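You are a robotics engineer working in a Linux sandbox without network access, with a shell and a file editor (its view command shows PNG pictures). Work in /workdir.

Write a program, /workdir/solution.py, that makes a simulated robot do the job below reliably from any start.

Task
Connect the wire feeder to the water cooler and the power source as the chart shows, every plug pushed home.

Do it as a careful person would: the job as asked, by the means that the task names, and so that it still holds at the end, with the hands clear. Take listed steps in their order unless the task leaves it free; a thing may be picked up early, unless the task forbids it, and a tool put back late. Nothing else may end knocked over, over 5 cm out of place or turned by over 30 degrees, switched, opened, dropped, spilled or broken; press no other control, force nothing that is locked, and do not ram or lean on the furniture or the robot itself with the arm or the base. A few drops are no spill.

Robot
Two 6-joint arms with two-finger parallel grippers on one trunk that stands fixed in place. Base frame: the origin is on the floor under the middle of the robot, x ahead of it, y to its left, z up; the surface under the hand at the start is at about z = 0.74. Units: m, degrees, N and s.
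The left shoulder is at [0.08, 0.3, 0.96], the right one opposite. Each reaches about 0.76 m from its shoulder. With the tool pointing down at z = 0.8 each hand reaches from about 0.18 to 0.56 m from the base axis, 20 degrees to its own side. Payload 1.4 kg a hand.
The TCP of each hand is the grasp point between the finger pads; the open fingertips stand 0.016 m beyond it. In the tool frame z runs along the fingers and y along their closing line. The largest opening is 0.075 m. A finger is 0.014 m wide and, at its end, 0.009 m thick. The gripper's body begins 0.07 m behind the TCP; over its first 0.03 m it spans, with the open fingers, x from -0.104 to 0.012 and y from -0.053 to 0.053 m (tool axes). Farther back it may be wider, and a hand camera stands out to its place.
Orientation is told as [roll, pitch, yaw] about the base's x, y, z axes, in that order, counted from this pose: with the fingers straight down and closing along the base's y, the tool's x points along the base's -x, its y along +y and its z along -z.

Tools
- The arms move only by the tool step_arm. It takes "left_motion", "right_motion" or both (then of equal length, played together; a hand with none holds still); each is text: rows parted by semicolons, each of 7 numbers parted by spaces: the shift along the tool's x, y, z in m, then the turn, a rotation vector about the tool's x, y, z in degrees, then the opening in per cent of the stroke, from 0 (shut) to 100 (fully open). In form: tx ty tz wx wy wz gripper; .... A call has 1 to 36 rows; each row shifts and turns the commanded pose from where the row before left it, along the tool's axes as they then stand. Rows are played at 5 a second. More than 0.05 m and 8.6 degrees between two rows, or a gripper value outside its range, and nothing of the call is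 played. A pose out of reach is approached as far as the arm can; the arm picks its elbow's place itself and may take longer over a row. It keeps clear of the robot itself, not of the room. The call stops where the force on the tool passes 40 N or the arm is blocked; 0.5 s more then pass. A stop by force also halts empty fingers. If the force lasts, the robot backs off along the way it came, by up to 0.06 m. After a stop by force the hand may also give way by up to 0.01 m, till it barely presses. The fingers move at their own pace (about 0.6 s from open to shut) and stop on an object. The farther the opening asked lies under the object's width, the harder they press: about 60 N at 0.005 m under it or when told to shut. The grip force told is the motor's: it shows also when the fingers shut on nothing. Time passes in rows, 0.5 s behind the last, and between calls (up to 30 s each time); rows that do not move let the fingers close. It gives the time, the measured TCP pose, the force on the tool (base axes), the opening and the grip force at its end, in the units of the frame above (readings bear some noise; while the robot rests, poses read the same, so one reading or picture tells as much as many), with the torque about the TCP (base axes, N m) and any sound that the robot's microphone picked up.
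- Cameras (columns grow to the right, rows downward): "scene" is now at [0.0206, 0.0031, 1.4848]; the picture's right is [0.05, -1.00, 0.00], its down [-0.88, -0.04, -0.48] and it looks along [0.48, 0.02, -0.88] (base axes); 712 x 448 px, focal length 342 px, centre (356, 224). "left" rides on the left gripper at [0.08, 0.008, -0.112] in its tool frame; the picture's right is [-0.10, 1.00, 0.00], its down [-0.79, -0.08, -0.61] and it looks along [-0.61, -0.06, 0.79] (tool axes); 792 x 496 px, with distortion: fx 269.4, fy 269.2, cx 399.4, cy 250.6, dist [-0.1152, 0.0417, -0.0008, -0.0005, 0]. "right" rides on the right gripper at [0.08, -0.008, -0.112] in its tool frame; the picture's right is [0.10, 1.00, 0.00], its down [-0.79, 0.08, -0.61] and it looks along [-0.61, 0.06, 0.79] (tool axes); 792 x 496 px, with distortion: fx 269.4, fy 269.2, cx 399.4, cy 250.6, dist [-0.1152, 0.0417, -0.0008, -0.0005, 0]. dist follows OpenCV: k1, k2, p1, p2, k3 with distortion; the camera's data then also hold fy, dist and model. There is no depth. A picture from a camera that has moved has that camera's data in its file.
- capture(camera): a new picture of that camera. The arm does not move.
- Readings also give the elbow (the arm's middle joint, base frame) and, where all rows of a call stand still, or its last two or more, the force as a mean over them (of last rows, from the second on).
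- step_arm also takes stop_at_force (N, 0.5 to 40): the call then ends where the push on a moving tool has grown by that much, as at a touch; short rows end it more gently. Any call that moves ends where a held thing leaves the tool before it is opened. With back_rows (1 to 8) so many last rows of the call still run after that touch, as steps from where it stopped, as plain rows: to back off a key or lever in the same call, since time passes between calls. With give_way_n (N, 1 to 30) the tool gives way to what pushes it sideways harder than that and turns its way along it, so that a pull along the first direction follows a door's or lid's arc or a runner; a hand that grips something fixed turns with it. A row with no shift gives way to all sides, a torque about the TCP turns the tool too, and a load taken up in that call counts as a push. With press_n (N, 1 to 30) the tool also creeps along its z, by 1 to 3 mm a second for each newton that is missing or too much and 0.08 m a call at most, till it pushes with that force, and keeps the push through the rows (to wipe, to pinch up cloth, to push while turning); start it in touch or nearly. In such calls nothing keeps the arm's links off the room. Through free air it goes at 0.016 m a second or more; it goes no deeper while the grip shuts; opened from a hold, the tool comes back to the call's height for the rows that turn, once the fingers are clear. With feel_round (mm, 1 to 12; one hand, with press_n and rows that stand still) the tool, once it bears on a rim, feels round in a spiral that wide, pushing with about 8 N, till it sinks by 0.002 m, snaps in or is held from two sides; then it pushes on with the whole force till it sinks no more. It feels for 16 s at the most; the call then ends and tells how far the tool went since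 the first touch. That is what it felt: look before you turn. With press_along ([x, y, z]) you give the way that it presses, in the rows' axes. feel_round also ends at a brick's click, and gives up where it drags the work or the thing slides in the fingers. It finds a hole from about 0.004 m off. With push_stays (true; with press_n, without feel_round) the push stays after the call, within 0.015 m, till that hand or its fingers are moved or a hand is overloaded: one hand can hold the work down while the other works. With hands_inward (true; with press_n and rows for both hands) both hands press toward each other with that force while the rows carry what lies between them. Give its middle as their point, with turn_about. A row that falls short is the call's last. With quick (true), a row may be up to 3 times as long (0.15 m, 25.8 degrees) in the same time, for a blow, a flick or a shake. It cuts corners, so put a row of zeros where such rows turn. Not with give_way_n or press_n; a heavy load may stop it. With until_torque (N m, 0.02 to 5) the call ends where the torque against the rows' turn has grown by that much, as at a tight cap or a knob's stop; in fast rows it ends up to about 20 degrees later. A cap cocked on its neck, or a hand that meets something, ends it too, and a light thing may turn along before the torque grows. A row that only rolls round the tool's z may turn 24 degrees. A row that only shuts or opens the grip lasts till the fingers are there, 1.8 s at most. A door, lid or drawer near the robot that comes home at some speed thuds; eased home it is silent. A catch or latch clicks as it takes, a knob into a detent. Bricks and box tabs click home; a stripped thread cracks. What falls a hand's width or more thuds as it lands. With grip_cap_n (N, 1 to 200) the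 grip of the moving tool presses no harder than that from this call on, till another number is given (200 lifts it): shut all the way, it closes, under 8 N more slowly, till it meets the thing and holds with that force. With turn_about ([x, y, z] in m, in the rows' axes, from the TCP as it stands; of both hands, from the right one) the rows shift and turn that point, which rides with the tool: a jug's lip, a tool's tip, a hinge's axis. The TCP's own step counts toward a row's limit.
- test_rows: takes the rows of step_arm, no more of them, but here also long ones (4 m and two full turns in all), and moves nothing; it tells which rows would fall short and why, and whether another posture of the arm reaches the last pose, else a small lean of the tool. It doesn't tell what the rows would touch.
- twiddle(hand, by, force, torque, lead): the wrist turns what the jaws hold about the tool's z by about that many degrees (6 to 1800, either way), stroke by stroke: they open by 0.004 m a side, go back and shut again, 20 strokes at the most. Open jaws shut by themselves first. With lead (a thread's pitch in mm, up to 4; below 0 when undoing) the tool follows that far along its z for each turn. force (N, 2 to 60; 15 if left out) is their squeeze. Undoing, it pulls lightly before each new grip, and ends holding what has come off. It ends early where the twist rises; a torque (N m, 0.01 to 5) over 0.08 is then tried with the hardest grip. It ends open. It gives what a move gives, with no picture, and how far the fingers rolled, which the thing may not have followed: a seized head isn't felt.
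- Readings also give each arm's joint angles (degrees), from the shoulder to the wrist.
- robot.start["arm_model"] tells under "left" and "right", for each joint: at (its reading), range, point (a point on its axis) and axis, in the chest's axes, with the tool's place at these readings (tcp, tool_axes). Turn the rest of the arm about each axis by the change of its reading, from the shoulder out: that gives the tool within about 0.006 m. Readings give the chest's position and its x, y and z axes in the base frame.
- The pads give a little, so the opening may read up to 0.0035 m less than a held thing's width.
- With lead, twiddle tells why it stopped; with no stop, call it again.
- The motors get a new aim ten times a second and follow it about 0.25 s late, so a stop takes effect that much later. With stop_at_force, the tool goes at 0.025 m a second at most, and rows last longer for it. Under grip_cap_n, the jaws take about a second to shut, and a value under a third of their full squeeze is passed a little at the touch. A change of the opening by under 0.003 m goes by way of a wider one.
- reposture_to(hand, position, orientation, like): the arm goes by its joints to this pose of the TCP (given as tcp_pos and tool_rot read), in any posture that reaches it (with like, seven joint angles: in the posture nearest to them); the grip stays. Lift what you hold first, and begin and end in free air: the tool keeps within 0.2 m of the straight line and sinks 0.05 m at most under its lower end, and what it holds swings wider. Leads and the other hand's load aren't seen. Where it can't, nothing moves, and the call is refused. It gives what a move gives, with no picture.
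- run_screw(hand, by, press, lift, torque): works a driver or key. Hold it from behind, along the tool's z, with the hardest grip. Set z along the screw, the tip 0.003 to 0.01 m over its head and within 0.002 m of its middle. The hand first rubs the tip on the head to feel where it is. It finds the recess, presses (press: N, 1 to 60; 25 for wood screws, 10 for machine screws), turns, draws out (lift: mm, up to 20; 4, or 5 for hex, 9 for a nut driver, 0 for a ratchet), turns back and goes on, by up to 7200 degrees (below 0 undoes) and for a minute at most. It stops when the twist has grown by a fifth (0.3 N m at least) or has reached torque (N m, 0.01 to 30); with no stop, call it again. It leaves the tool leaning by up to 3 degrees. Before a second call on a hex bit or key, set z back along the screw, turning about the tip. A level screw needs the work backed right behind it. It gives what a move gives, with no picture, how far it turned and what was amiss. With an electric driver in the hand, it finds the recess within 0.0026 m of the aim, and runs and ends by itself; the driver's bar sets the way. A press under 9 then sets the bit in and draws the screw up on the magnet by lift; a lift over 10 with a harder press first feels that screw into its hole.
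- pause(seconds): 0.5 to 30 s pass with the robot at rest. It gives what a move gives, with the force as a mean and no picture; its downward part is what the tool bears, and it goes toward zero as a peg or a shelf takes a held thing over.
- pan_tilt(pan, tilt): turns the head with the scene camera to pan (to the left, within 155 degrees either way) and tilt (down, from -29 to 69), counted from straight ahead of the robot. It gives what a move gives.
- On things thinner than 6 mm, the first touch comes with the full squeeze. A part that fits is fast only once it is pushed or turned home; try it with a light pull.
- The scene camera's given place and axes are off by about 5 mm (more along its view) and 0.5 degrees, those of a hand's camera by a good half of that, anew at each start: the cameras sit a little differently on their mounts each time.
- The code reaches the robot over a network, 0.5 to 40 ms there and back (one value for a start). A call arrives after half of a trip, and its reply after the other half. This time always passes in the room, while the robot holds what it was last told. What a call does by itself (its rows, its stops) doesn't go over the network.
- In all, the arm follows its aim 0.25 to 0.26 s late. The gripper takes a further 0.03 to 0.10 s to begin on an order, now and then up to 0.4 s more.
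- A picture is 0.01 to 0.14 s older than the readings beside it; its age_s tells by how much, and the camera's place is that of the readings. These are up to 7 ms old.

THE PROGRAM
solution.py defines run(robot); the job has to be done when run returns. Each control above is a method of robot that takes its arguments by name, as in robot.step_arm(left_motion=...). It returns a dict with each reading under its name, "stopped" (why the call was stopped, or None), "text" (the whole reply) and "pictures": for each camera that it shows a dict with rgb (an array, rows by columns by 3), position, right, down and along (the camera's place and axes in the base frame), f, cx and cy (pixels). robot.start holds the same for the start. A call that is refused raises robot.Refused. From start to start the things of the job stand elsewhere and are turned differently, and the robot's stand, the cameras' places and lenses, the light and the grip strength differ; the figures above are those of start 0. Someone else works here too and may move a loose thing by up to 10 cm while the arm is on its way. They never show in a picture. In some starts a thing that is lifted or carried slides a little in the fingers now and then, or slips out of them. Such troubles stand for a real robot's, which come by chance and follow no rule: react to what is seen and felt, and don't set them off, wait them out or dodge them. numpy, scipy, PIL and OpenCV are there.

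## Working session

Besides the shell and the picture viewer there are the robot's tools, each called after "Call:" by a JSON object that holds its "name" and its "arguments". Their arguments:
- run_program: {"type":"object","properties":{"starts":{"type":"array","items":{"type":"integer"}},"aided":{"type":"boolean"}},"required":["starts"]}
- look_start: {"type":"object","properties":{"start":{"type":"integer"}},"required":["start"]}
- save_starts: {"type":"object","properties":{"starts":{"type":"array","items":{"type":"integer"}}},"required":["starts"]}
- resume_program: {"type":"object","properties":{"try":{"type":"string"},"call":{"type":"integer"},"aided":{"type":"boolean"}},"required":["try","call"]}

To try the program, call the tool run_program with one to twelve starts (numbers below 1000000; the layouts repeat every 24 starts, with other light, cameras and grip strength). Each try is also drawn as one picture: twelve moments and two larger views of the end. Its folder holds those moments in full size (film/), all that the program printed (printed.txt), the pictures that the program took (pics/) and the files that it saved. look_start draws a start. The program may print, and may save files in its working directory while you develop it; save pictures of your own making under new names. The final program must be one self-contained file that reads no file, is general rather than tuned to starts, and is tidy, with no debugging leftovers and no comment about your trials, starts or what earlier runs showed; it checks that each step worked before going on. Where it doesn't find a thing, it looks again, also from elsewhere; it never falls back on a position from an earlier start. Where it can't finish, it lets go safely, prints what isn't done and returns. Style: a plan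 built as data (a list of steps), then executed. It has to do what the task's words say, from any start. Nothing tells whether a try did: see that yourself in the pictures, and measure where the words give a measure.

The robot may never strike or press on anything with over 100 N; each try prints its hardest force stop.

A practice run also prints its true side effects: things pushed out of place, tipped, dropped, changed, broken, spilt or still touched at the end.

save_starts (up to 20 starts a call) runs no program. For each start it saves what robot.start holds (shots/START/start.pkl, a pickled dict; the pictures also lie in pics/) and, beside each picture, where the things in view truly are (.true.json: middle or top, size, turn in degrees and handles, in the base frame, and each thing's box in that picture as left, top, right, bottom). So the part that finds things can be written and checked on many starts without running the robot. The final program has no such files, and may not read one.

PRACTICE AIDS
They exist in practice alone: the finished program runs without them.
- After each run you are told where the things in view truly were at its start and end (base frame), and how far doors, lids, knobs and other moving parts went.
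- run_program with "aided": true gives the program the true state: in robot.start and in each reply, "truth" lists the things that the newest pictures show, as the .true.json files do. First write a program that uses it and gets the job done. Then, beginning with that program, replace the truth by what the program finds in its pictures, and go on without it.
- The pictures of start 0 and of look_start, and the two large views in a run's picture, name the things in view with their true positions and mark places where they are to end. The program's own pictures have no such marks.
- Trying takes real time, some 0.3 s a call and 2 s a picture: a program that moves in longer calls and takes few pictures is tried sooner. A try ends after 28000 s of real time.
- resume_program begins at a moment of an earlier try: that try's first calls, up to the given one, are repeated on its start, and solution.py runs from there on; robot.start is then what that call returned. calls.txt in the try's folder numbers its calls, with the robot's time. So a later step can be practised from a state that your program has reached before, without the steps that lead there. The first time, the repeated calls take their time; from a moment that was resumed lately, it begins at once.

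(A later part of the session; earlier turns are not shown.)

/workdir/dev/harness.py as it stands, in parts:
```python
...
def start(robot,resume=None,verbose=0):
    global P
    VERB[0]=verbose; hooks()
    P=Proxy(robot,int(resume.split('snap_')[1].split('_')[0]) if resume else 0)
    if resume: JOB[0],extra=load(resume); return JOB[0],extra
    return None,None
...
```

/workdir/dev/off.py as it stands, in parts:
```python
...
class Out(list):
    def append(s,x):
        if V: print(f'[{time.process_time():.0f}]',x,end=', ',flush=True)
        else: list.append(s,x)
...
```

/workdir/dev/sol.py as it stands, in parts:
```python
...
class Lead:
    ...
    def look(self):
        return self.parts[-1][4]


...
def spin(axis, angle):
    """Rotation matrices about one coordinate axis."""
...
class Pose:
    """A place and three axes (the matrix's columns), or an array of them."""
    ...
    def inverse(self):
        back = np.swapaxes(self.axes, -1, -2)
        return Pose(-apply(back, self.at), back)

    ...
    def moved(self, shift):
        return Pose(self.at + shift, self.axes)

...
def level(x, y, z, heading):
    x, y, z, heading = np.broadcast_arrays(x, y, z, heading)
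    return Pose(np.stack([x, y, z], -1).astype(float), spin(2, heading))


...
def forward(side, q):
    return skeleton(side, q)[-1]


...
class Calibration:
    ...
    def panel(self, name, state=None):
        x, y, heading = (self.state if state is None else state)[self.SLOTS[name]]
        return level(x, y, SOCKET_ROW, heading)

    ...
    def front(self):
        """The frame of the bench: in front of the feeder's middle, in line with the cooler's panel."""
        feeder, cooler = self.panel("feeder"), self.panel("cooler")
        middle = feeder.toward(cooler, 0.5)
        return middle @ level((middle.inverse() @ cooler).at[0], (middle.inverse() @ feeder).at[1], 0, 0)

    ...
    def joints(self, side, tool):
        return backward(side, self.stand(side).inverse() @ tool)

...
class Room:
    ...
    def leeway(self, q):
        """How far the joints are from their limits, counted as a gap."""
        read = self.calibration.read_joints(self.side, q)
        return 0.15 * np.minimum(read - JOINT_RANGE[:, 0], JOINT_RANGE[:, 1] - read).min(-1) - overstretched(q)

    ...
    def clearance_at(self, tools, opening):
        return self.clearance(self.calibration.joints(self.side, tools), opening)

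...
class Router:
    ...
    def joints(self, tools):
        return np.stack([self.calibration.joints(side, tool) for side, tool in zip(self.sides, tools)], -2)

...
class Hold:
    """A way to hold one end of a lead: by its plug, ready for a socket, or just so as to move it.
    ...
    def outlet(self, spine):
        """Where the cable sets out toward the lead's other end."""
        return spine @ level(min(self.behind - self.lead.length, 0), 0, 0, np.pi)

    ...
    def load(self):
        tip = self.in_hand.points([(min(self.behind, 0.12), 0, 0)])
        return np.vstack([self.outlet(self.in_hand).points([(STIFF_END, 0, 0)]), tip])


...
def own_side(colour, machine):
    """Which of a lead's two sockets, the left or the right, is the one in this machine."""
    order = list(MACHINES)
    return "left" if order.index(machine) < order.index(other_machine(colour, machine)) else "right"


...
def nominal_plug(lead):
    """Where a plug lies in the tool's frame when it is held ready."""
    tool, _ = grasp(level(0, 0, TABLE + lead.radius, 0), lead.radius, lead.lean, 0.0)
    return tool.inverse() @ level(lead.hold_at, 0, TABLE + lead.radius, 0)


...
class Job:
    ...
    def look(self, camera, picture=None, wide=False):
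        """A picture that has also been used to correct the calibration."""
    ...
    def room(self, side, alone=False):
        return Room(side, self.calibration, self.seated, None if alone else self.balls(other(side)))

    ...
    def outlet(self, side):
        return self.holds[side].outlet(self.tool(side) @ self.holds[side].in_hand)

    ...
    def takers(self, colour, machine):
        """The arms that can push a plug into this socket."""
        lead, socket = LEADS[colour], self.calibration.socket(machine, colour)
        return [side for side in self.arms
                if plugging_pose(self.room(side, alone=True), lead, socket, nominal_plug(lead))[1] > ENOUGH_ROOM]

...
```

View /workdir/dev/g.png

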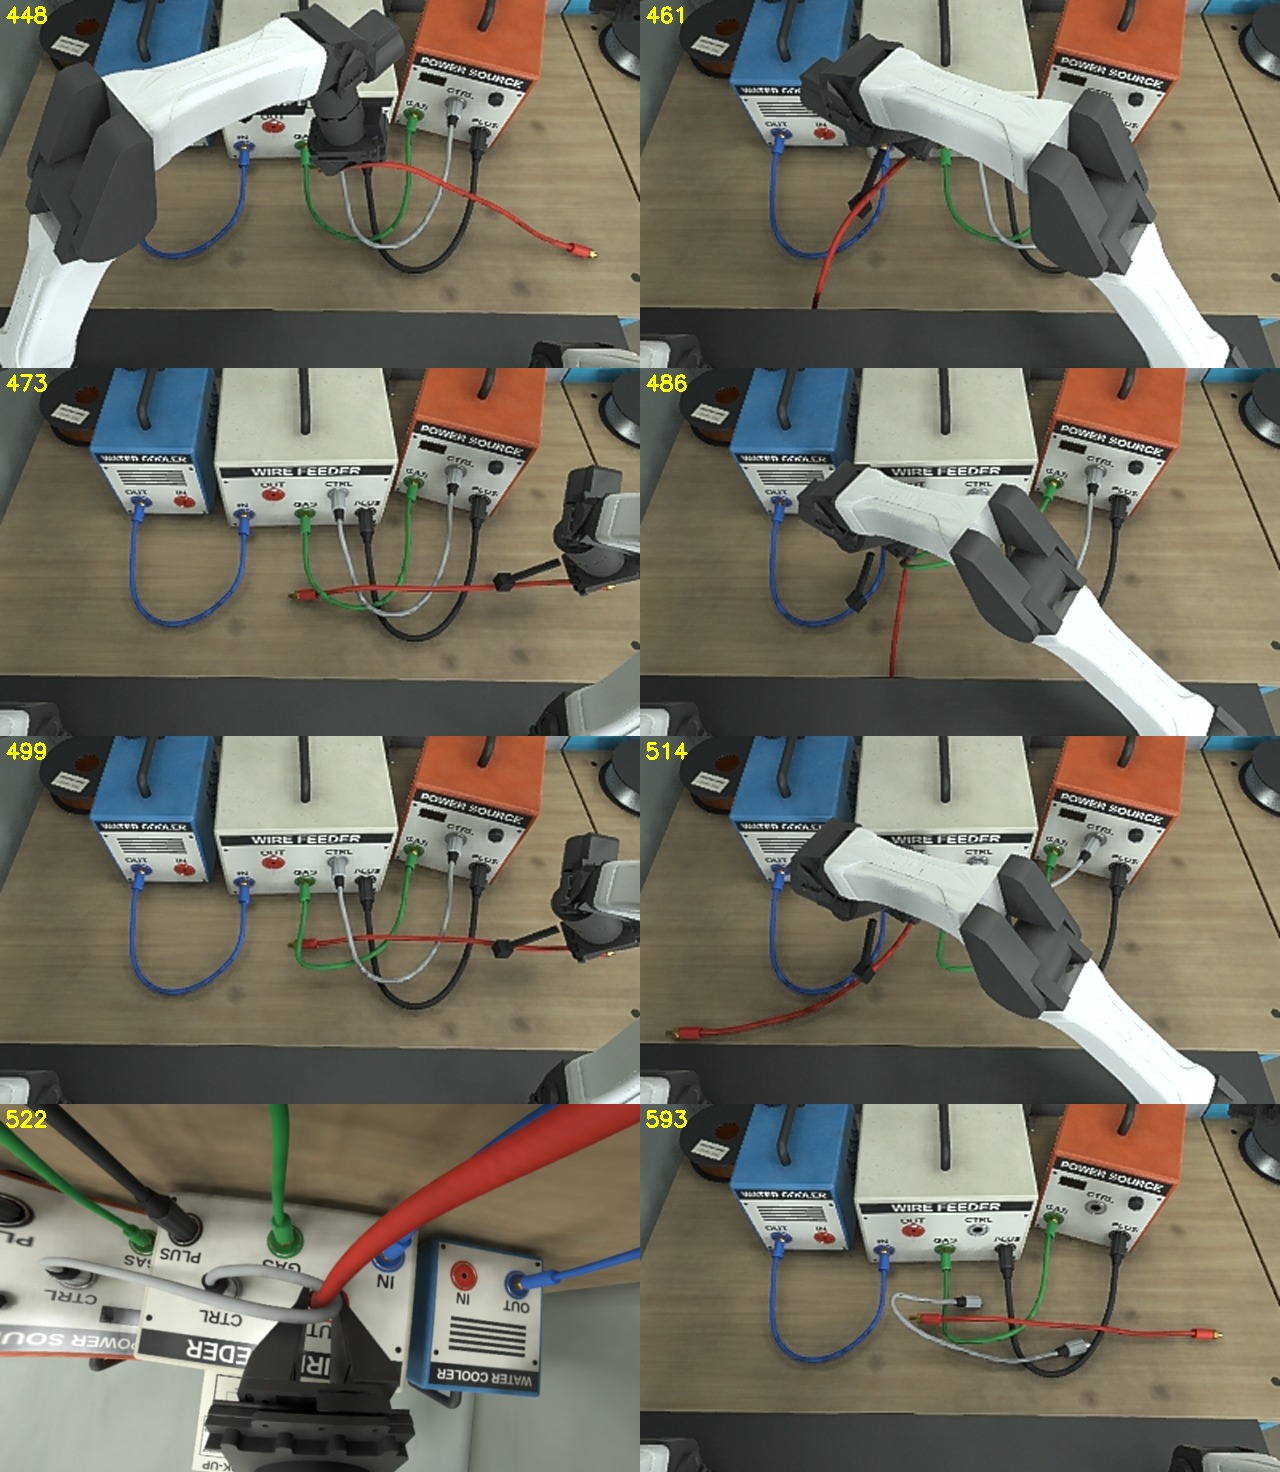

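```bash
cd /workdir; cat src/p2_view.py; sed -n 1,400p src/p3_calib.py
```

```text
# ------------------------------------------------------------------------------ pictures

# Corners (mm, tool frame, from the pad) of the two convex pieces of a finger, and of the gripper.
FINGER_PIECES = MM * np.array([
    [(-7, 0, 14), (6, 0, 15), (6, 3, 15), (-7, 3, 14), (-26, 0, -14), (7, 0, -14), (7, 7, -14), (-26, 7, -14)],
    [(-26, 0, -14), (7, 0, -14), (7, 7, -14), (-26, 7, -14), (-55, 0, -56), (9, 0, -56), (9, 26, -56), (-55, 26, -56)]])
GRIPPER_PIECES = MM * np.array([grid((-60, 8), (-46, 46), (-86, -66)), grid((-75, -14), (-32, 32), (-170, -84))])
FINGER_OUTLINE = MM * np.array([(-38.5, 0, -32), (-7, 0, 13.8), (6, 0, 14.6), (6, 2.7, 14.6), (7, 6.9, -13.6),
                                (7.5, 18.2, -42)])
RANDOM = np.random.default_rng(0)


def sample(image, uv):
    uv = np.asarray(uv, np.float32)
    flat = uv.reshape(-1, 2)
    rows = np.resize(flat, (-(-len(flat) // 1024), 1024, 2))
    out = cv2.remap(image, rows, None, cv2.INTER_LINEAR, borderMode=cv2.BORDER_REPLICATE)
    return out.reshape((-1,) + image.shape[2:])[:len(flat)].reshape(uv.shape[:-1] + image.shape[2:])


def ramp(value, low, high):
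    return np.clip((value - low) / (high - low), 0, 1)


def smooth(image, reach):
    small = cv2.resize(image, None, fx=0.25, fy=0.25, interpolation=cv2.INTER_AREA)
    return cv2.resize(cv2.GaussianBlur(small, (0, 0), reach / 4), image.shape[::-1])


def fill_hull(mask, uv, value=1):
    hull = cv2.convexHull(np.rint(np.clip(uv, -4000, 4000) * 16).astype(np.int32))
    cv2.fillConvexPoly(mask, hull, value, cv2.LINE_8, 4)


class View:
    """A picture with its camera's lens and pose (x right, y down, z along the view)."""

    def __init__(self, camera, picture):
        self.camera = camera
        self.rgb = np.asarray(picture["rgb"], np.float32)
        self.size = np.array(self.rgb.shape[1::-1])
        self.focal = np.array([picture["f"], picture.get("fy", picture["f"])])
        self.centre = np.array([picture["cx"], picture["cy"]]) - 0.5
        self.lens = np.array(picture.get("dist", np.zeros(5)), float)
        axes = np.array([picture["right"], picture["down"], picture["along"]], float).T
        self.read = self.pose = Pose(np.array(picture["position"], float), Rotation.from_matrix(axes).as_matrix())
        self.shade = cv2.GaussianBlur(np.log(self.rgb.min(2) + 25), (0, 0), 0.7)
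        self.robot = np.zeros(self.rgb.shape[:2], np.uint8)
        self.looks = {}

    def pixels(self, local):
        """Where points given in the camera's frame fall, and whether that is inside the picture."""
        flat = local[..., :2] / np.maximum(local[..., 2:], 0.005)
        r2 = np.minimum((flat ** 2).sum(-1, keepdims=True), 5)
        k1, k2, p1, p2 = self.lens[:4]
        skew = np.array([p2, p1])
        bent = flat * (1 + k1 * r2 + k2 * r2 ** 2 + 2 * (flat @ skew)[..., None]) + skew * r2
        uv = bent * self.focal + self.centre
        return uv, (local[..., 2] > 0.02) & (uv > 2).all(-1) & (uv < self.size - 3).all(-1)

    def project(self, points):
        return self.pixels((points - self.pose.at) @ self.pose.axes)

    def rays_at(self, uv):
        matrix = np.array([[self.focal[0], 0, self.centre[0]], [0, self.focal[1], self.centre[1]], [0, 0, 1]])
        flat = cv2.undistortPoints(np.asarray(uv, float).reshape(-1, 1, 2), matrix, self.lens).reshape(uv.shape)
        return np.concatenate([flat, np.ones_like(flat[..., :1])], -1) @ self.pose.axes.T

    def rays(self, step):
        """The direction of every step-th pixel's ray."""
        return self.rays_at(np.dstack(np.meshgrid(*((np.arange(n // step) + 0.5) * step - 0.5 for n in self.size))))

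    def enlarged(self, small):
        return cv2.resize(small.astype(np.uint8), tuple(int(n) for n in self.size), interpolation=cv2.INTER_NEAREST)

    def mark_hand(self, mount, opening):
        """Marks the pixels that the camera's own gripper covers."""
        finger = FINGER_PIECES + [0, opening / 2, 0]
        for piece in [*finger, *(finger * [1, -1, 1]), *GRIPPER_PIECES]:
            fill_hull(self.robot, self.pixels((piece - mount.at) @ mount.axes)[0])

    def mark_balls(self, centres, radii):
        local = (centres - self.pose.at) @ self.pose.axes
        for uv, depth, radius in zip(self.pixels(local)[0], local[:, 2], radii):
            if depth > 0.05 and np.abs(uv).max() < 2000:
                cv2.circle(self.robot, (int(uv[0]), int(uv[1])), int(self.focal[0] * radius / depth), 1, -1)

    def mark_trunk(self):
        rays = self.rays(2)
        self.robot |= self.enlarged(np.any([box.hit_by(self.pose.at, rays) < np.inf for box in TRUNK[:2]], 0))

    def classify(self):
        """For each look a map from 0 to 1, judged against the colour of the wooden bench."""
        logs = np.log(cv2.GaussianBlur(self.rgb, (0, 0), 0.6) + 10)
        tint = np.dstack([logs[..., 0] - logs[..., 1], logs[..., 2] - logs[..., 1], logs[..., 1]])
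        rays = self.rays(4)
        ground = self.pose.at + rays * ((TABLE - self.pose.at[2]) / np.minimum(rays[..., 2:], -1e-3))
        near = (np.hypot(ground[..., 0] - 0.3, ground[..., 1]) < 0.55) & (self.robot[2::4, 2::4] == 0)
        bench = tint[2::4, 2::4][near if near.sum() > 200 else self.robot[2::4, 2::4] == 0]
        wood = np.array([0.17, -0.28, 5.0])
        for width in (0.15, 0.1, 0.06):
            close = np.hypot(*(bench - wood)[:, :2].T) < width
            if close.sum() > 20:
                wood = np.median(bench[close], 0)
        red, blue, bright = np.moveaxis(tint - wood.astype(np.float32), -1, 0)
        woody = ramp(np.hypot(red, blue), 0.17, 0.08)
        reach = self.focal[0] * (0.025 if self.camera == "scene" else 0.06)
        bright = bright - smooth(bright * woody ** 4, reach) / (smooth(woody ** 4, reach) + 0.01)
        speck = cv2.getStructuringElement(cv2.MORPH_ELLIPSE, (5, 5))
        bluish = ramp(blue - 0.5 * red, 0.38, 0.72) * ramp(red, -0.1, -0.25)
        colourless = ramp(np.hypot(red + 0.1, blue - 0.15), 0.3, 0.2) * ramp(cv2.dilate(bluish, speck), 0.7, 0.3)
        neutral = colourless * ramp(blue - red - 0.25 * np.minimum(bright + 0.2, 0), 0.07, 0.22)
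        dark = cv2.morphologyEx(ramp(bright, -0.05, -0.3) * neutral, cv2.MORPH_CLOSE, speck)
        self.looks = {
            "red": ramp(red, 0.2, 0.6) * ramp(blue, -0.45, -0.2),
            "green": ramp(red + 0.5 * blue, -0.2, -0.55) * ramp(red, -0.2, -0.45) * ramp(blue, 0.2, 0.0),
            "blue": bluish,
            "brass": ramp(blue, -0.08, -0.3) * ramp(np.abs(red), 0.45, 0.25),
            "light": neutral * (1 - dark),
            "dark": neutral * dark,
            "neutral": neutral,
            "wood": woody * ramp(bright, -0.9, -0.55),
        }
        contrast = self.shade - smooth(self.shade, reach)
        self.looks.update(paper=ramp(contrast, -0.05, 0.2), ink=ramp(contrast, -0.05, -0.4))

    def evidence(self, hidden, doubt):
        """For each look, a map that is positive where a pixel has it and 0 where it is hidden."""
        return {look: np.where(hidden, np.float32(0), share - doubt) for look, share in self.looks.items()}


def climb(score, starts, spread, rounds=7, keep=12, brood=25):
    """Searches for the highest score, from many starts and then ever closer round the best."""
    crowd = np.atleast_2d(starts)
    for shrink in 0.65 ** np.arange(rounds):
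        best = crowd[np.argsort(-score(crowd))[:keep]]
        young = np.repeat(best, brood * keep // len(best), 0)
        crowd = np.vstack([best, young + shrink * RANDOM.normal(size=young.shape) * spread])
    marks = score(crowd)
    return crowd[np.argmax(marks)], marks.max()


def outline(corners, step):
    """Points along a line through the corners, each with a second one a little farther on."""
    points = []
    for a, b in zip(corners[:-1], corners[1:]):
        count = max(1, round(np.linalg.norm(b - a) / step))
        at = a + (np.arange(count)[:, None] + 0.5) / count * (b - a)
        points.append(np.stack([at, at + 0.01 * step * unit(b - a)], 1))
    return np.vstack(points)


def edge_normals(view, edges):
    """The edges' pixels, the normals from their dark side to their bright side, and which are in view."""
    uv, inside = view.pixels(edges)
    along = unit(uv[:, 1] - uv[:, 0] + 1e-12)
    return uv[:, 0], np.stack([-along[:, 1], along[:, 0]], -1), inside[:, 0]


def fit_edges(view, edges_at, information, x, spans, hidden=None):
    """Finds the x that lays the model edges_at(x) on the picture's edges; x's prior is about zero.

    Returns x, the information on it, and the numbers of edge points that match and that are in view.
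    """
    for span in spans:
        uv, normal, usable = edge_normals(view, edges_at(x))
        if hidden is not None:
            usable &= sample(hidden, uv) == 0
        offsets = np.arange(-span - 1, span + 1.01, 0.5)
        profile = sample(view.shade, uv[:, None] + normal[:, None] * offsets[:, None])
        rise, offsets = profile[:, 2:] - profile[:, :-2], offsets[2:-2]
        peak = np.argmax(rise[:, 1:-1] * np.exp(-0.5 * (offsets / span) ** 2), 1)
        before, top, after = (rise[np.arange(len(uv)), peak + k] for k in range(3))
        found = usable & (top > 0.04) & (top >= before) & (top >= after)
        shift = offsets[peak] + 0.25 * (before - after) / np.minimum(before - 2 * top + after, -1e-6)

        def misfit(at):
            return (((view.pixels(edges_at(at)[:, 0])[0] - uv) * normal).sum(1) - shift)[found]

        error = misfit(x)
        slope = np.stack([(misfit(x + 1e-5 * e) - error) / 1e-5 for e in np.eye(len(x))], 1)
        for _ in range(4):
            weight = 0.5 / (1 + (error / (0.4 * span)) ** 2) ** 2
            total = information + slope.T @ (slope * weight[:, None])
            step = np.linalg.solve(total, -slope.T @ (weight * error) - information @ x)
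            x, error = x + step, error + slope @ step
    return x, total, int((np.abs(error) < 0.9).sum()), int(usable.sum())


# ------------------------------------------------------------------------------ machines and calibration


def panel_edges(design):
    """The dark-to-bright edges on a front panel, as pairs of points in the panel's frame."""
    def circle(u, v, radius, count):
        angle = 2 * np.pi * (np.arange(count)[:, None] + [0, 0.01]) / count
        return on_panel(np.stack([u + radius * np.cos(angle), v + radius * np.sin(angle)], -1))

    def line(*corners):
        return outline(on_panel(corners), 8 * MM)

    across, low, high = design.screws
    edges = [circle(u, v, RING_RADIUS / MM, 24) for u, v in design.sockets.values()]
    edges += [circle(u, v, 3.3, 8) for u in (-across, across) for v in (low, high)]
    edges += [line((a, c), (b, c), (b, d), (a, d), (a, c)) for a, b, c, d in design.prints]
    a, b, c, _ = design.band
    edges.append(line((a, c), (b, c)))
    if design.paint:
        edges.append(line((a, c), (b, c), (b, -39), (a, -39), (a, c))[round((b - a) / 8):])
    return np.vstack(edges)


def panel_probes(design, from_above):
    """Points on a machine, in its panel's frame, by the look that they have."""
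    probes = {look: [] for look in ("blue", "red", "green", "ink", "paper")}
    for colour, place in design.sockets.items():
        if colour != "grey":
            probes[colour if colour != "black" else "ink"] += list(on_panel(place + grid((-9, 9), (-9, 9))))
    a, b, c, d = design.band
    probes["ink"] += list(on_panel(grid(np.linspace(a + 6, b - 6, 6), [c + 3, d - 3])))
    probes["paper"] += list(on_panel(grid(np.linspace(a + 15, b - 15, 5), [-29])))
    probes["paper"] += list(on_panel(grid([a + 8, b - 8], [30, 70])))
    if from_above and design.paint:
        half = design.width / 2 - 0.02
        probes[design.paint] += list(grid((0.02, 0.08, 0.14), (-half, half), [design.top - SOCKET_ROW]))
    return {look: np.array(points) for look, points in probes.items() if points}


EDGES = {name: panel_edges(design) for name, design in MACHINES.items()}


def machine_match(view, name, evidence, panels):
    """How much the picture looks like a machine with its panel at these poses in the camera's frame."""
    total = 0
    for look, points in panel_probes(MACHINES[name], view.camera == "scene").items():
        uv, inside = view.pixels(panels.points(points))
        total = total + (sample(evidence[look], uv) * inside).sum(-1)
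    return total


class Calibration:
    """A Kalman filter for the machines' places and for the errors of the cameras and the joints.

    An arm's errors are those of its six joints, and that of its hand's place in the first posture.
    """

    SLOTS = {"cooler": slice(0, 3), "feeder": slice(3, 6), "power": slice(6, 9), "scene": slice(9, 15),
             "left": slice(15, 24), "right": slice(24, 33)}
    MACHINE_SPREAD = [0.02, 0.02, 5 * DEG]
    SCENE_SPREAD = [0.004, 0.004, 0.008, 0.6 * DEG, 0.6 * DEG, 0.6 * DEG]
    ARM_SAG = [0, 0.5 * DEG, 0.7 * DEG, 0, 0, 0, 0.001, 0, -0.002]
    ARM_SPREAD = [0.5 * DEG, 0.5 * DEG, 0.6 * DEG, 3 * DEG, 2 * DEG, 3.5 * DEG, 0.003, 0.003, 0.003]
    ARM_TILT = spin(1, -0.9 * DEG)
    PICTURE_SPREAD = [0.0012] * 3 + [0.35 * DEG] * 3
    MOUNT_SPREAD = np.array([0.003, 0.003, 0.005, 0.2 * DEG, 0.2 * DEG, 0.2 * DEG])

    def __init__(self, first_tools, mounts):
        self.first_tool = dict(first_tools)
        self.first_joints = {side: backward(side, tool) for side, tool in first_tools.items()}
        self.told_mount, self.mount = dict(mounts), dict(mounts)
        self.state = np.r_[np.zeros(15), self.ARM_SAG * 2]
        self.covariance = np.diag(np.square(self.MACHINE_SPREAD * 3 + self.SCENE_SPREAD + self.ARM_SPREAD * 2))

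    def panel(self, name, state=None):
        x, y, heading = (self.state if state is None else state)[self.SLOTS[name]]
        return level(x, y, SOCKET_ROW, heading)

    @property
    def front(self):
        """The frame of the bench: in front of the feeder's middle, in line with the cooler's panel."""
        feeder, cooler = self.panel("feeder"), self.panel("cooler")
        middle = feeder.toward(cooler, 0.5)
        return middle @ level((middle.inverse() @ cooler).at[0], (middle.inverse() @ feeder).at[1], 0, 0)

    def socket(self, name, colour):
        """The socket's mouth; x points into it."""
        return self.panel(name) @ Pose(on_panel(MACHINES[name].sockets[colour]), np.eye(3))

    def stand(self, side, state=None):
        """The frame in which an arm's model holds."""
        error = (self.state if state is None else state)[self.SLOTS[side]]
        hand = forward(side, self.first_joints[side] + error[:6]).at
        return Pose(self.first_tool[side].at + error[6:] - self.ARM_TILT @ hand, self.ARM_TILT)

    def true_joints(self, side, read, state=None):
        return backward(side, read) + (self.state if state is None else state)[self.SLOTS[side]][:6]

    def read_joints(self, side, q):
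        return q - self.state[self.SLOTS[side]][:6]

    def tool(self, side, q, state=None):
        return self.stand(side, state) @ forward(side, q)

    def joints(self, side, tool):
        return backward(side, self.stand(side).inverse() @ tool)

    def true_tool(self, side, read, state=None):
        return self.tool(side, self.true_joints(side, read, state), state)

    def read_tool(self, side, tool):
        return forward(side, self.read_joints(side, self.joints(side, tool)))

    def balls(self, side, q, opening):
        centres, radii = arm_balls(side, q, opening)
        return self.stand(side).points(centres), radii

    def camera(self, view, state=None):
        side = view.camera
        if side == "scene":
            return view.read.nudged((self.state if state is None else state)[self.SLOTS[side]])
        return self.true_tool(side, view.read @ self.told_mount[side].inverse(), state) @ self.mount[side]

    def fit_mount(self, view, opening):
        """Finds where a hand's camera really sits from the outline of its open fingers."""
        finger = outline(FINGER_OUTLINE + [0, opening / 2, 0], 3.5 * MM)
        edges = np.vstack([finger[:, ::-1], finger * [1, -1, 1]])
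        told = self.told_mount[view.camera]

        def edges_at(x):
            mount = told.nudged(x)
            return (edges - mount.at) @ mount.axes

        fits = [fit_edges(view, edges_at, np.diag(self.MOUNT_SPREAD ** -2), np.r_[x, y, 0, 0, 0, 0], (8, 6, 4, 3, 2))
                for x, y in grid((-0.002, 0.002), (-0.002, 0.002))]
        x, _, matched, _ = max(fits, key=lambda fit: fit[2])
        if matched > 0.6 * len(edges):
            self.mount[view.camera] = told.nudged(x)
        return matched > 0.6 * len(edges)

    def find_machines(self, view):
        """Looks anew, in the head camera's picture, for each machine that is not where it is thought to be."""
        evidence = view.evidence(view.robot, 0.2)
        into_camera = view.pose.inverse()
        shares = []
        for name, way in (("feeder", 0), ("cooler", 1), ("power", -1)):
            def panel_at(x):
                return into_camera @ level(x[..., 0], x[..., 1], SOCKET_ROW, x[..., 2])

            def score(x):
                return machine_match(view, name, evidence, panel_at(x))

            def fitted(place):
                x, _, matched, _ = fit_edges(view, lambda x: panel_at(place + x).points(EDGES[name]),
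                                             np.diag(np.power(self.MACHINE_SPREAD, -2)), np.zeros(3), (4, 3, 2, 2), view.robot)
                return matched / len(EDGES[name]), place + x

            slot = self.SLOTS[name]
            share = fitted(self.state[slot])[0]
            if share < 0.6:
                starts = self.places_beside_feeder(name, way) if way else grid(
                    np.arange(0.2, 0.75, 0.012), np.arange(-0.55, 0.55, 0.015), np.arange(-60, 61, 8) * DEG)
                best = starts[np.argsort(-score(starts))[:60]]
                guesses = [climb(score, some, [0.008, 0.008, 3 * DEG])[0] for some in (best, *best[::12])]
                better, place = max(map(fitted, guesses), key=lambda fit: fit[0])
                if better > 1.2 * share:
                    share, self.state[slot] = better, place
                    self.covariance[slot], self.covariance[:, slot] = 0, 0
                    self.covariance[slot, slot] = np.diag(np.square(self.MACHINE_SPREAD))
            shares.append(share)
        return shares

    def places_beside_feeder(self, name, way):
        feeder = self.panel("feeder")
        apart = (MACHINES["feeder"].width + MACHINES[name].width) / 2
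        near = grid(np.arange(-0.12, 0.12, 0.008), way * (apart + np.arange(0, 0.18, 0.008)), np.arange(-24, 25, 4) * DEG)
        return np.column_stack([feeder.points(near * [1, 1, 0])[:, :2], near[:, 2] + feeder.heading])

    def update(self, view, hidden, wide=False):
        """Fits the panels in a picture. On success the picture's pose and the calibration are corrected."""
        spread = np.array(self.PICTURE_SPREAD) * (0.3 if view.camera == "scene" else 3 if wide else 1)
        prior = np.diag(np.r_[np.zeros(33), spread ** 2])
        prior[:33, :33] = self.covariance
        view.pose = self.camera(view)
        shown = {}
        for name, edges in EDGES.items():
            panel = self.panel(name)
            facing = unit(panel.points(edges[:, 0]) - view.pose.at) @ panel.ahead > 0.2
            shown[name] = edges[facing & (view.project(panel.points(edges[:, 0]))[1] | wide)]
        if sum(len(edges) for edges in shown.values()) < 40:
            return False

        def camera_at(x):
            return self.camera(view, self.state + x[:33]).nudged(x[33:])

        def edges_at(x):
            back = camera_at(x).inverse()
            return np.vstack([(back @ self.panel(name, self.state + x[:33])).points(edges)
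                              for name, edges in shown.items()])

        start = self.rough_fit(view, camera_at, prior) if wide else np.zeros(39)
        spans = (4, 3, 3, 2, 2) if view.camera == "scene" else (10, 8, 6, 4, 3, 2, 2)
        x, information, matched, visible = fit_edges(view, edges_at, np.linalg.inv(prior), start, spans, hidden)
        if matched < max(30, 0.4 * visible) or x @ np.linalg.solve(prior, x) > 60:
            return False
        view.pose = camera_at(x)
        self.state = self.state + x[:33]
        self.covariance = np.linalg.inv(information)[:33, :33] + np.diag([0.0003 ** 2] * 33)
        return True

    def rough_fit(self, view, camera_at, prior):
        """A first guess for update from the panels' colours, while the joints' errors are still unknown."""
        back = view.pose.inverse()
        changes = [back @ camera_at(1e-5 * e) for e in np.eye(39)]
        slope = np.array([np.r_[change.at, turn_vector(change.axes)] for change in changes]).T / 1e-5
        root = np.linalg.cholesky(slope @ prior @ slope.T)
        evidence = view.evidence(view.robot, 0.2)

        def score(x):
            cameras = view.pose.nudged(x @ root.T).inverse()
            return (sum(machine_match(view, name, evidence, cameras @ self.panel(name)) for name in MACHINES)
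                    - 0.3 * (x ** 2).sum(1))

        best, _ = climb(score, 1.3 * RANDOM.normal(size=(3000, 6)), 0.35, rounds=9, brood=40)
        return prior @ slope.T @ np.linalg.solve(root.T, best)

    def boxes(self, seated):
        """The machines with their handles and knobs, and the plugs that sit in them with the start of their cables."""
        boxes = []
        for colour, name in seated:
            lead = LEADS[colour]
            boxes.append(Box(self.socket(name, colour), (lead.pin - lead.length - STIFF_END, -lead.radius, -lead.radius),
                             (0, lead.radius, lead.radius)))
        for name, design in MACHINES.items():
            panel, half, top = self.panel(name), design.width / 2, design.top - SOCKET_ROW
            boxes.append(Box(panel, (0, -half, -0.1), (design.depth, half, top)))
            boxes.append(Box(panel, (0.04, -0.015, top), (design.depth - 0.04, 0.015, top + 0.045)))
            for knob in on_panel(design.knobs) if design.knobs else ():
                boxes.append(Box(panel, knob - [0.022, 0.017, 0.017], knob + [0, 0.017, 0.017]))
        return boxes
```

```bash
cd /workdir; cat dev/e1.py | head -40; grep -h -B1 '@ at' runs/026_start*/log.txt | grep -A1 'h5' | grep -v '^--' | sed -E 's/\[[0-9]+ [0-9]+s\] //' | python3 -c "
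import sys,re
L=sys.stdin.read().split('\n')
for a,b in zip(L[::2],L[1::2]):
    print(a[6:], '|', [p for p in b.split('|') if re.search(r'h[345]\d',p)])
" | head -24
```

```text
"""true camera poses of a run's hand pictures, with the machines at their true places"""
import sys,glob,json,os; sys.path.insert(0,'/workdir/dev')
from c1 import *
def run_pictures(run):
    d=sorted(glob.glob(f'/workdir/runs/{run}*'))[0]; L=pickle.load(open(d+'/log.pkl','rb'))
    files=[f for f in sorted(glob.glob(d+'/pics/*.png'),key=lambda f:int(os.path.basename(f).split('_')[0])) if not os.path.basename(f).startswith('000')]
    last=None; out=[]; i=0
    for n,name,kw,r in L:
        if 'left_tcp_pos' in r: last=r
        if name=='capture':
            f=files[i]; i+=1; p=json.load(open(f[:-4]+'.json')); p['rgb']=np.array(Image.open(f).convert('RGB'))
            out.append((n,kw['camera'],p,last,r.get('truth'),f))
    return d,out
def true_state(n):
    st=np.zeros(9)
    for cam in('scene','left','right'):
      for th in truth(n,cam):
        for i,(m,k) in enumerate((('cooler','water cooler'),('feeder','wire feeder'),('power','power source'))):
            if th['name']==k:
                a=(th['yaw']+90)*DEG; p=np.array(th['centre'][:2])-(th['size'][1]/2-(0.014 if m=='power' else 0))*np.array([np.cos(a),np.sin(a)]); st[3*i:3*i+3]=[*p,a]
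    return st
if __name__=='__main__':
    run=sys.argv[1]; d,pics=run_pictures(run); n0=int(d.split('start')[1])
    import harness
    job=harness.load(sorted(glob.glob(d+'/snap_*.pkl'))[-1])[0]; C=job.calibration
    st=true_state(n0%24); print('est',C.state[:9].round(3),'true',st.round(3))
    base=C.state.copy(); k=[i for i in (0,3,6) if st[i]]; off=np.mean([st[i:i+2]-base[i:i+2] for i in k],0); base[[0,3,6]]+=off[0]; base[[1,4,7]]+=off[1]
    res=[]
    for n,cam,p,r,tr,f in pics:
        if cam=='scene': continue
        read=Pose(np.array(r[cam+'_tcp_pos']),rpy(r[cam+'_tool_rot'])); v=View(cam,p)
        C.state=base.copy(); C.state[21:24]=0; C.state[30:33]=0
        C.covariance=np.diag(np.square([0.0007,0.0007,0.15*DEG]*3+[1e-4]*6+([1.5*DEG]*3+[2.5*DEG]*3+[0.004]*3)*2))
        v.pose=C.camera(v); v.mark_trunk(); v.mark_hand(C.mount[cam],r[cam+'_opening']); v.classify()
        ok=C.update(v,v.robot,True)
        tool=v.pose@C.mount[cam].inverse(); q=backward(cam,read); dq=backward(cam,tool)-q
        tv=turn_vector(tool.axes@read.axes.T)/DEG; print(n,cam[0],int(ok),'rot',np.round(tv,1),'q',np.round(q/DEG).astype(int),'dq',np.round(dq/DEG,1),'dp',np.round((tool.at-read.at)*1e3),round(r[cam+'_opening'],3))
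        if ok: res.append((n,cam,q,dq,r[cam+'_opening']))
    pickle.dump(res,open(f'/workdir/dev/e1_{run}.pkl','wb'))
L 16/+47@89 h51 dip-15 r-90 | [' gree 18/+47 h51 t105 20/+33 h7 t3 ']
L 17/+32@89 h46 r-45 | [' gree 18/+33 h46 t91 19/+15 h5 t4 ']
L 16/+52@90 h7 dip-20 | ['carry L 18/+50@102 h51 dip-15 r-45']
lue -0/+44 5/-5 | red 23/+55 11/+7 | gree 20/+49 h50 t106 14/+28 h8 t12 | grey 19/+15 20/-35 | blac 27/+16 25/-36 | ['carry L 15/+35@102 h46 r-45']
L 14/+45@93 h52 dip-15 r-90 | [' blac 17/+44 h51 t104 16/+24 h7 t6']
L 13/+30@93 h46 r-45 | ['carry L 14/+47@88 h51 dip-15 r-90']
lue 17/+47 h51 t106 21/+32 h7 t5 | red 8/+23 24/-23 | gree 18/+54 7/+6 | grey 20/+26 16/-24 | blac 15/+53 5/+2 | ['carry L 15/+33@88 h46 r-45']
lue 18/+32 h45 t92 19/+12 h5 t8 | red 8/+23 24/-23 | gree 18/+54 7/+6 | grey 20/+26 16/-24 | blac 15/+53 5/+2 | []
L 18/+47@95 h51 dip-15 r-60 | [' gree 18/+49 h50 t104 17/+30 h8 t7 ']
L 17/+32@95 h46 r-45 | ['carry L 16/+45@93 h52 dip-15 r-60']
lue 3/+6 13/-43 | red 10/+31 21/-17 | gree 12/+15 5/-35 | grey 20/+23 15/-27 | blac 19/+44 h50 t107 18/+29 h5 t2 | ['carry L 15/+30@93 h46 r-45']
lue 3/+6 13/-43 | red 10/+31 21/-17 | gree 12/+15 5/-35 | grey 21/+23 15/-27 | blac 17/+30 h47 t91 15/+11 h5 t4 | []
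L 16/+47@90 h51 dip-15 r-60 | [' grey 18/+46 h51 t105 17/+32 h6 t4 ']
L 16/+32@90 h46 r-45 | [' gree 21/+51 h50 t110 13/+32 h9 t11 ']
L 13/+32@104 h44 r-45 | [' gree 17/+37 h44 t95 12/+19 h5 t4 ']
L 18/+50@90 h7 dip-20 | ['carry R 18/-45@-100 h51 dip-15 r90']
lue 13/+1 14/-47 h5 t65 | red 18/+33 16/-17 | gree 15/-36 h6 t3 18/-46 h51 t106 | grey 19/+9 16/-41 | blac 24/+19 23/-33 | ['carry R 16/-30@-100 h46 r60']
```

```bash
cd /workdir; cat > dev/a1.py <<'EOF'
import sys; sys.path.insert(0,'/workdir/dev')
from e1 import *
import pickle
def mk(n):
    class R: Refused=Exception
    r=R(); r.start=pickle.load(open(f'/workdir/shots/{n}/start.pkl','rb')); job=Job(r); job.arms=list(SIDES)
    job.look('scene',r.start['pictures']['scene'])
    for s in SIDES: job.body.read[s]=forward(s,PARKED)
    return job
if __name__=='__main__':
  for n in (0,4):
    job=mk(n); C=job.calibration; print(n,'front',C.front.at,C.front.heading/DEG,'parked',job.tool('left').at)
    lead=LEADS['blue']; room=job.room('right',alone=True)
    az=np.arange(-180,180,15)*DEG
    print('taker right: azimuth of the side that the hand comes from'); print('            ',' '.join('%4d'%round(a/DEG) for a in az))
    for x,y,h in [(0.3,0,0.15),(0.36,0,0.15),(0.36,-0.1,0.15),(0.36,0.1,0.15),(0.36,0,0.25),(0.3,-0.1,0.2),(0.3,-0.2,0.2)]:
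        plug=level(x,y,TABLE+h,az)@Pose(np.zeros(3),spin(1,np.pi/2))
        tool=plug@nominal_plug(lead).inverse(); back=tool.moved(0.08*plug.axes[...,2])
        g=np.minimum(room.clearance_at(tool,0.05),room.clearance_at(back,0.05))
        print('%.2f %+.1f %.2f'%(x,y,h),' '.join('%4d'%(v*1e3) if v>0 else '   .' for v in g))
EOF
python3 dev/a1.py
```

```text
0 front [0.44407762 0.05151488 0.795     ] 0.3639103994613501 parked [0.3770216  0.29999857 1.20212908]
taker right: azimuth of the side that the hand comes from
             -180 -165 -150 -135 -120 -105  -90  -75  -60  -45  -30  -15    0   15   30   45   60   75   90  105  120  135  150  165
0.30 +0.0 0.15    .    .    .    .    .    .    .   22    4    0    .    .    .    .    .    .    .    .    .    .    .    .    .    .
0.36 +0.0 0.15    .    .    .    .    .    .    .    .    .    .    .    .    .    .    .    .    .    .    .    .    .    .   18   24
0.36 -0.1 0.15    .    .    .    .    .    .    7    .    .    .    .    .    .    .    .    .    .    .    .    .    .   18   49   13
0.36 +0.1 0.15    4    .    .    .    .    .    .    .    .    .    .    .    .    .    .    .    .    .    .    .    .    .    .    .
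0.36 +0.0 0.25    .    .    .    .    .    .    .   22    .    .    .    .    .    .    .    .    .    .    .    .    .    .    .   20
0.30 -0.1 0.20    .    .    .    .    .    .   31   23    .    .    .    .    .    .    .    .    .    .    .    .    .    .   12    .
0.30 -0.2 0.20    .    .    .    .    6   25    8    .    .    .    .    .    .    .    .    .    .    .    .    .    .    8   17    9
4 front [ 0.54742831 -0.06345469  0.795     ] 0.3498360570216637 parked [0.37670424 0.30000697 1.20160604]
taker right: azimuth of the side that the hand comes from
             -180 -165 -150 -135 -120 -105  -90  -75  -60  -45  -30  -15    0   15   30   45   60   75   90  105  120  135  150  165
0.30 +0.0 0.15    .    .    .    .    .    .    .   22   48    0    .    .    .    .    .    .    .    .    .    .    .    .    .    .
0.36 +0.0 0.15    .    .    .    .    .    .    .   38   22    .    .    .    .    .    .    .    .    .    .    .    .    .   18   24
0.36 -0.1 0.15    .    .    .    .    .    .   39   31    .    .    .    .    .    .    .    .    .    .    .    .    .   18   49   13
0.36 +0.1 0.15    4    .    .    .    .    .    .    .   15    .    .    .    .    .    .    .    .    .    .    .    .    .    .    .
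0.36 +0.0 0.25    .    .    .    .    .    .    .   21    .    .    .    .    .    .    .    .    .    .    .    .    .    .    .   20
0.30 -0.1 0.20    .    .    .    .    .    .   31   22    .    .    .    .    .    .    .    .    .    .    .    .    .    .   12    .
0.30 -0.2 0.20    .    .    .    .    5   25    8    .    .    .    .    .    .    .    .    .    .    .    .    .    .    7   17    9
```

```bash
cd /workdir; cat > dev/a2.py <<'EOF'
from a1 import *
job=mk(4); C=job.calibration; lead=LEADS['blue']; room=job.room('right',alone=True)
az=np.arange(-130,-29,2.5)*DEG
for h in (0.06,0.12,0.18,0.26):
  print('h',h,' y:',' '.join('%8.2f'%y for y in np.arange(-0.3,0.11,0.05)))
  for x in (0.24,0.28,0.32,0.36,0.40):
    out=[]
    for y in np.arange(-0.3,0.11,0.05):
        plug=level(x,y,TABLE+h,az)@Pose(np.zeros(3),spin(1,np.pi/2))
        tool=plug@nominal_plug(lead).inverse(); back=tool.moved(0.065*plug.axes[...,2])
        q=[C.joints('right',t) for t in (tool,back)]
        g=np.minimum(*[room.leeway(v) for v in q])/0.15/DEG; c=np.minimum(room.clearance_at(tool,0.05),room.clearance_at(back,0.05)); g[c<0.005]=0; i=g.argmax()
        out.append('%3d@%4d'%(g[i],az[i]/DEG) if g[i]>0 else '       .')
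    print('  x %.2f  '%x,' '.join(out))
EOF
python3 dev/a2.py
```

```text
h 0.06  y:    -0.30    -0.25    -0.20    -0.15    -0.10    -0.05    -0.00     0.05     0.10
  x 0.24    27@-100  30@ -92  32@ -80  34@ -70  38@ -65  37@ -57  36@ -50  33@ -45  29@ -42
  x 0.28    33@-110  34@ -97  35@ -87  37@ -77  38@ -70  36@ -59  34@ -55  32@ -50  28@ -47
  x 0.32    37@-112  38@-102  39@ -92  37@ -82  37@ -72  35@ -65  31@ -59  23@ -59  15@ -59
  x 0.36    38@-112  38@-102  37@ -92  36@ -82  35@ -75  31@ -70  18@ -72   9@ -72   5@ -70
  x 0.40    36@-110  35@-100  35@ -92  28@ -90  23@ -85  20@ -80   7@ -82        .        .
h 0.12  y:    -0.30    -0.25    -0.20    -0.15    -0.10    -0.05    -0.00     0.05     0.10
  x 0.24    19@-130  21@-117  24@-100  28@ -87  29@ -72  30@ -62  29@ -55  27@ -50  24@ -45
  x 0.28    25@-127  27@-115  29@-102  30@ -87  30@ -75  29@ -65  27@ -59  25@ -55  23@ -50
  x 0.32    29@-122  30@-112  30@-100  30@ -87  30@ -77  28@ -70  27@ -62  24@ -57  22@ -55
  x 0.36    30@-117  30@-107  30@ -97  29@ -87  29@ -80  28@ -72  25@ -67  23@ -62  19@ -59
  x 0.40    30@-115  28@-105  29@ -97  28@ -90  27@ -82  23@ -77  24@ -70  20@ -65   9@ -70
h 0.18  y:    -0.30    -0.25    -0.20    -0.15    -0.10    -0.05    -0.00     0.05     0.10
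  x 0.24     3@-127   4@-112   7@-105  14@ -97  19@ -80  20@ -67  22@ -59  20@ -55  19@ -50
  x 0.28    10@-130  12@-127  16@-112  19@ -95  21@ -82  21@ -72  20@ -65  19@ -57  17@ -55
  x 0.32    18@-130  19@-119  19@-107  21@ -95  21@ -82  21@ -75  21@ -67  19@ -62  15@ -57
  x 0.36    21@-125  21@-115  21@-105  21@ -95  22@ -85  21@ -77  19@ -70  16@ -65  15@ -62
  x 0.40    22@-119  21@-112  22@-102  21@ -95  20@ -87  20@ -80  17@ -75  16@ -70  13@ -67
h 0.26  y:    -0.30    -0.25    -0.20    -0.15    -0.10    -0.05    -0.00     0.05     0.10
  x 0.24          .        .        .        .   4@ -90   9@ -77  11@ -67  10@ -59   9@ -55
  x 0.28          .        .        .   4@-105   7@ -90  10@ -80  10@ -70  11@ -65   9@ -59
  x 0.32          .   4@-130   5@-115   8@-102   9@ -92  11@ -82  11@ -75   9@ -67   8@ -65
  x 0.36     6@-130   8@-122  10@-112  10@-102  11@ -92  10@ -85  11@ -77   9@ -72   6@ -67
  x 0.40    10@-127  10@-119  11@-110  10@-100  11@ -92  10@ -85  10@ -80   7@ -75   6@ -72
```

```bash
cd /workdir; cat > dev/a3.py <<'EOF'
from a1 import *
job=mk(4); C=job.calibration; lead=LEADS['blue']; room=job.room('left',alone=True)
def hang(slant,length=0.444,l=0.105):
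    s=np.linspace(0,length,40)[:,None]; th=slant*np.exp(-s/l)
    return np.trapezoid(np.sin(th),s,axis=0),np.trapezoid(np.cos(th),s,axis=0)
def mkhold(flip,lean,behind):
    return Hold('left','blue','',None,None,behind,0.009,flip,lean*DEG,0,0.444,0)
for name,h in (('ready',mkhold(0,47,0.053)),('plain',mkhold(0,0,0.03)),('flip',mkhold(np.pi,0,0.03)),('flip40',mkhold(np.pi,40,0.03))):
  print(name,'rows: slant; columns: side of the hand once the lead is vertical; entries: margin(azimuth of the outlet)')
  S=np.arange(-180,180,20)*DEG; print('     ',' '.join('%7d'%round(s/DEG) for s in S))
  for slant in (0,30,60,90):
    out=[]
    for side in S:
        az=np.arange(-180,180,15)*DEG; r,d=hang(np.array([slant*DEG]))
        tip=np.array([0.33,-0.04,TABLE+0.14])
        o=level(*tip,az)@level(-r[0],0,d[0]+0.068,0)@Pose(np.zeros(3),spin(1,np.pi/2-slant*DEG)@spin(0,az-side))
        tool=o@ABOUT_TURN@h.outlet(h.in_hand).inverse()@ABOUT_TURN if 0 else o@h.outlet(h.in_hand).inverse()
        g=room.leeway(C.joints('left',tool))/0.15/DEG; g[room.clearance_at(tool,0.02)<0.003]=0; i=g.argmax()
        out.append('%2d(%3d)'%(g[i],round(az[i]/DEG)%360) if g[i]>0 else '      .')
    print('%4d '%slant,' '.join(out))
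EOF
python3 dev/a3.py
```

```text
ready rows: slant; columns: side of the hand once the lead is vertical; entries: margin(azimuth of the outlet)
         -180    -160    -140    -120    -100     -80     -60     -40     -20       0      20      40      60      80     100     120     140     160
   0   6( 75)       .       .       .       .       .       .       .       .       .       .       .       .  7(180) 23(195) 33(195) 32(180) 21(210)
  30  44(105) 30(135)  2( 90)       .       .       .       .       .       .       .       .  4(135) 32(135) 48(150) 60(165) 66(180) 64( 75) 57( 90)
  60  39( 90) 24(105)  5(120)       .       .       .       .       .       .       .       .  9(135) 28(150) 42(165) 52(180) 58(210) 59( 60) 50( 75)
  90  28( 90) 16(105)       .       .       .       .       .       .       .       .       .  1(150) 11(165) 18(180) 26(225) 34( 45) 35( 60) 33( 75)
plain rows: slant; columns: side of the hand once the lead is vertical; entries: margin(azimuth of the outlet)
         -180    -160    -140    -120    -100     -80     -60     -40     -20       0      20      40      60      80     100     120     140     160
   0        .       .       .       .       .       .       .       .       .       .       .       .       .       .       .       .       .       .
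  30  24( 30)       .       .       .       .       .       .       .       .       .       .       .       . 25(225) 47(345) 67(270) 65(285) 44(270)
  60  27(270)       .       .       .       .       .       .       .       .       .       .       .       . 25(345) 63(  0) 60(  0) 61(255) 57(255)
  90  26(270)  5(270)       .       .       .       .       .       .       .       .       .       .  7(345) 29(345) 41(345) 37(  0) 33(255) 41(270)
flip rows: slant; columns: side of the hand once the lead is vertical; entries: margin(azimuth of the outlet)
         -180    -160    -140    -120    -100     -80     -60     -40     -20       0      20      40      60      80     100     120     140     160
   0        .       .       .       .       .       .       .       .       .       .       .       .       .       .       .       .       .       .
  30   9( 30)       .       .       .       .       .       .       .       .       .       .       .       .  6(225)       .       .       .       .
  60  28( 60)  4( 90)       .       .       .       .       .       .       .       .       .       .  9(180) 31(195) 13(210)  2(225)  2( 30) 14( 45)
  90  36(255) 20( 90)  4( 90)       .       .       .       .       .       .       .       .  7(165) 18(180) 36(195) 41(210) 32(225) 31( 30) 42( 45)
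flip40 rows: slant; columns: side of the hand once the lead is vertical; entries: margin(azimuth of the outlet)
         -180    -160    -140    -120    -100     -80     -60     -40     -20       0      20      40      60      80     100     120     140     160
   0        .       .       .       .       .       .       .       .       .       .       .       .       .       .       .       .       .       .
  30        .       .       .       .       .       .       .       .       .       .       .       .       .       .       .       .       .       .
  60  10(270)  6(300)       .       .       .       .       .       .       .       .       .       . 15(315)  6(345) 11(240)       .       .       .
  90  29(255) 36(285) 19(285)       .       .       .       .       .       .       .       . 26(330) 38(345) 23(345) 10(345) 30(240) 30(240) 27(255)
```

```bash
cd /workdir; cp -r src old/src12; cat > dev/a4.py <<'EOF'
from a1 import *
for n in range(24):
    job=mk(n); C=job.calibration; F=C.panel('feeder').inverse()
    out=[]
    for c in ('black','green','grey','blue','red'):
        for m,_ in CHART[c]:
            t=job.takers(c,m)
            if own_side(c,m) not in t: out.append((c,m,t))
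        job.seated+=[(c,m) for m,_ in CHART[c]]
    print(n,'front',C.front.at[:2].round(2),round(C.front.heading/DEG),' '.join('%s %.0f/%.0f@%.0f'%(m[0],*((F@C.panel(m)).at[:2]*100),(F@C.panel(m)).heading/DEG) for m in ('cooler','power')),out)
EOF
python3 dev/a4.py
```

```text
0 front [0.44 0.05] 0 c -6/25@-2 p -5/-28@-17 []
1 front [ 0.49 -0.02] 0 c -1/26@-1 p -2/-28@-0 []
2 front [ 0.48 -0.12] 0 c -0/25@2 p 1/-29@-9 []
3 front [ 0.49 -0.01] 1 c 3/26@-2 p 4/-27@-21 []
4 front [ 0.55 -0.06] 0 c 0/27@-1 p -1/-28@-12 []
5 front [ 0.48 -0.07] -1 c -0/25@-1 p 1/-26@-17 []
6 front [0.47 0.08] 1 c -4/26@-3 p -6/-26@-8 []
7 front [0.54 0.04] -3 c 1/26@-1 p 0/-28@5 []
8 front [0.55 0.02] 2 c 2/25@3 p 4/-28@-7 []
9 front [ 0.49 -0.02] 1 c 1/26@-3 p -0/-28@-17 []
10 front [ 0.54 -0.07] 0 c 2/27@0 p 3/-28@-3 []
11 front [ 0.54 -0.07] 1 c 1/26@-3 p -2/-26@-6 []
12 front [0.45 0.36] 46 c 1/25@1 p 1/-28@-8 [('black', 'power', ['left']), ('green', 'power', ['left']), ('grey', 'power', ['left']), ('blue', 'feeder', ['left']), ('blue', 'cooler', []), ('red', 'feeder', ['left']), ('red', 'cooler', [])]
13 front [0.52 0.03] -1 c -3/25@6 p -2/-28@-2 []
14 front [0.45 0.03] 1 c 1/26@-1 p -0/-28@1 []
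15 front [ 0.55 -0.07] -1 c 2/26@-1 p -1/-28@4 []
16 front [ 0.55 -0.06] 1 c 2/26@-2 p 1/-27@-3 []
17 front [ 0.49 -0.01] 1 c -2/25@6 p 6/-28@-13 []
18 front [ 0.5  -0.06] 0 c -0/27@-0 p -1/-29@-6 []
19 front [0.48 0.09] 1 c -3/25@-1 p -1/-28@-2 []
20 front [ 0.48 -0.07] 1 c -0/25@1 p 0/-27@-13 []
21 front [ 0.52 -0.05] -1 c -2/25@1 p 2/-27@3 []
22 front [0.42 0.05] -3 c -6/25@3 p 0/-29@1 []
23 front [ 0.53 -0.1 ] -2 c -3/25@4 p 11/-34@-8 []
```

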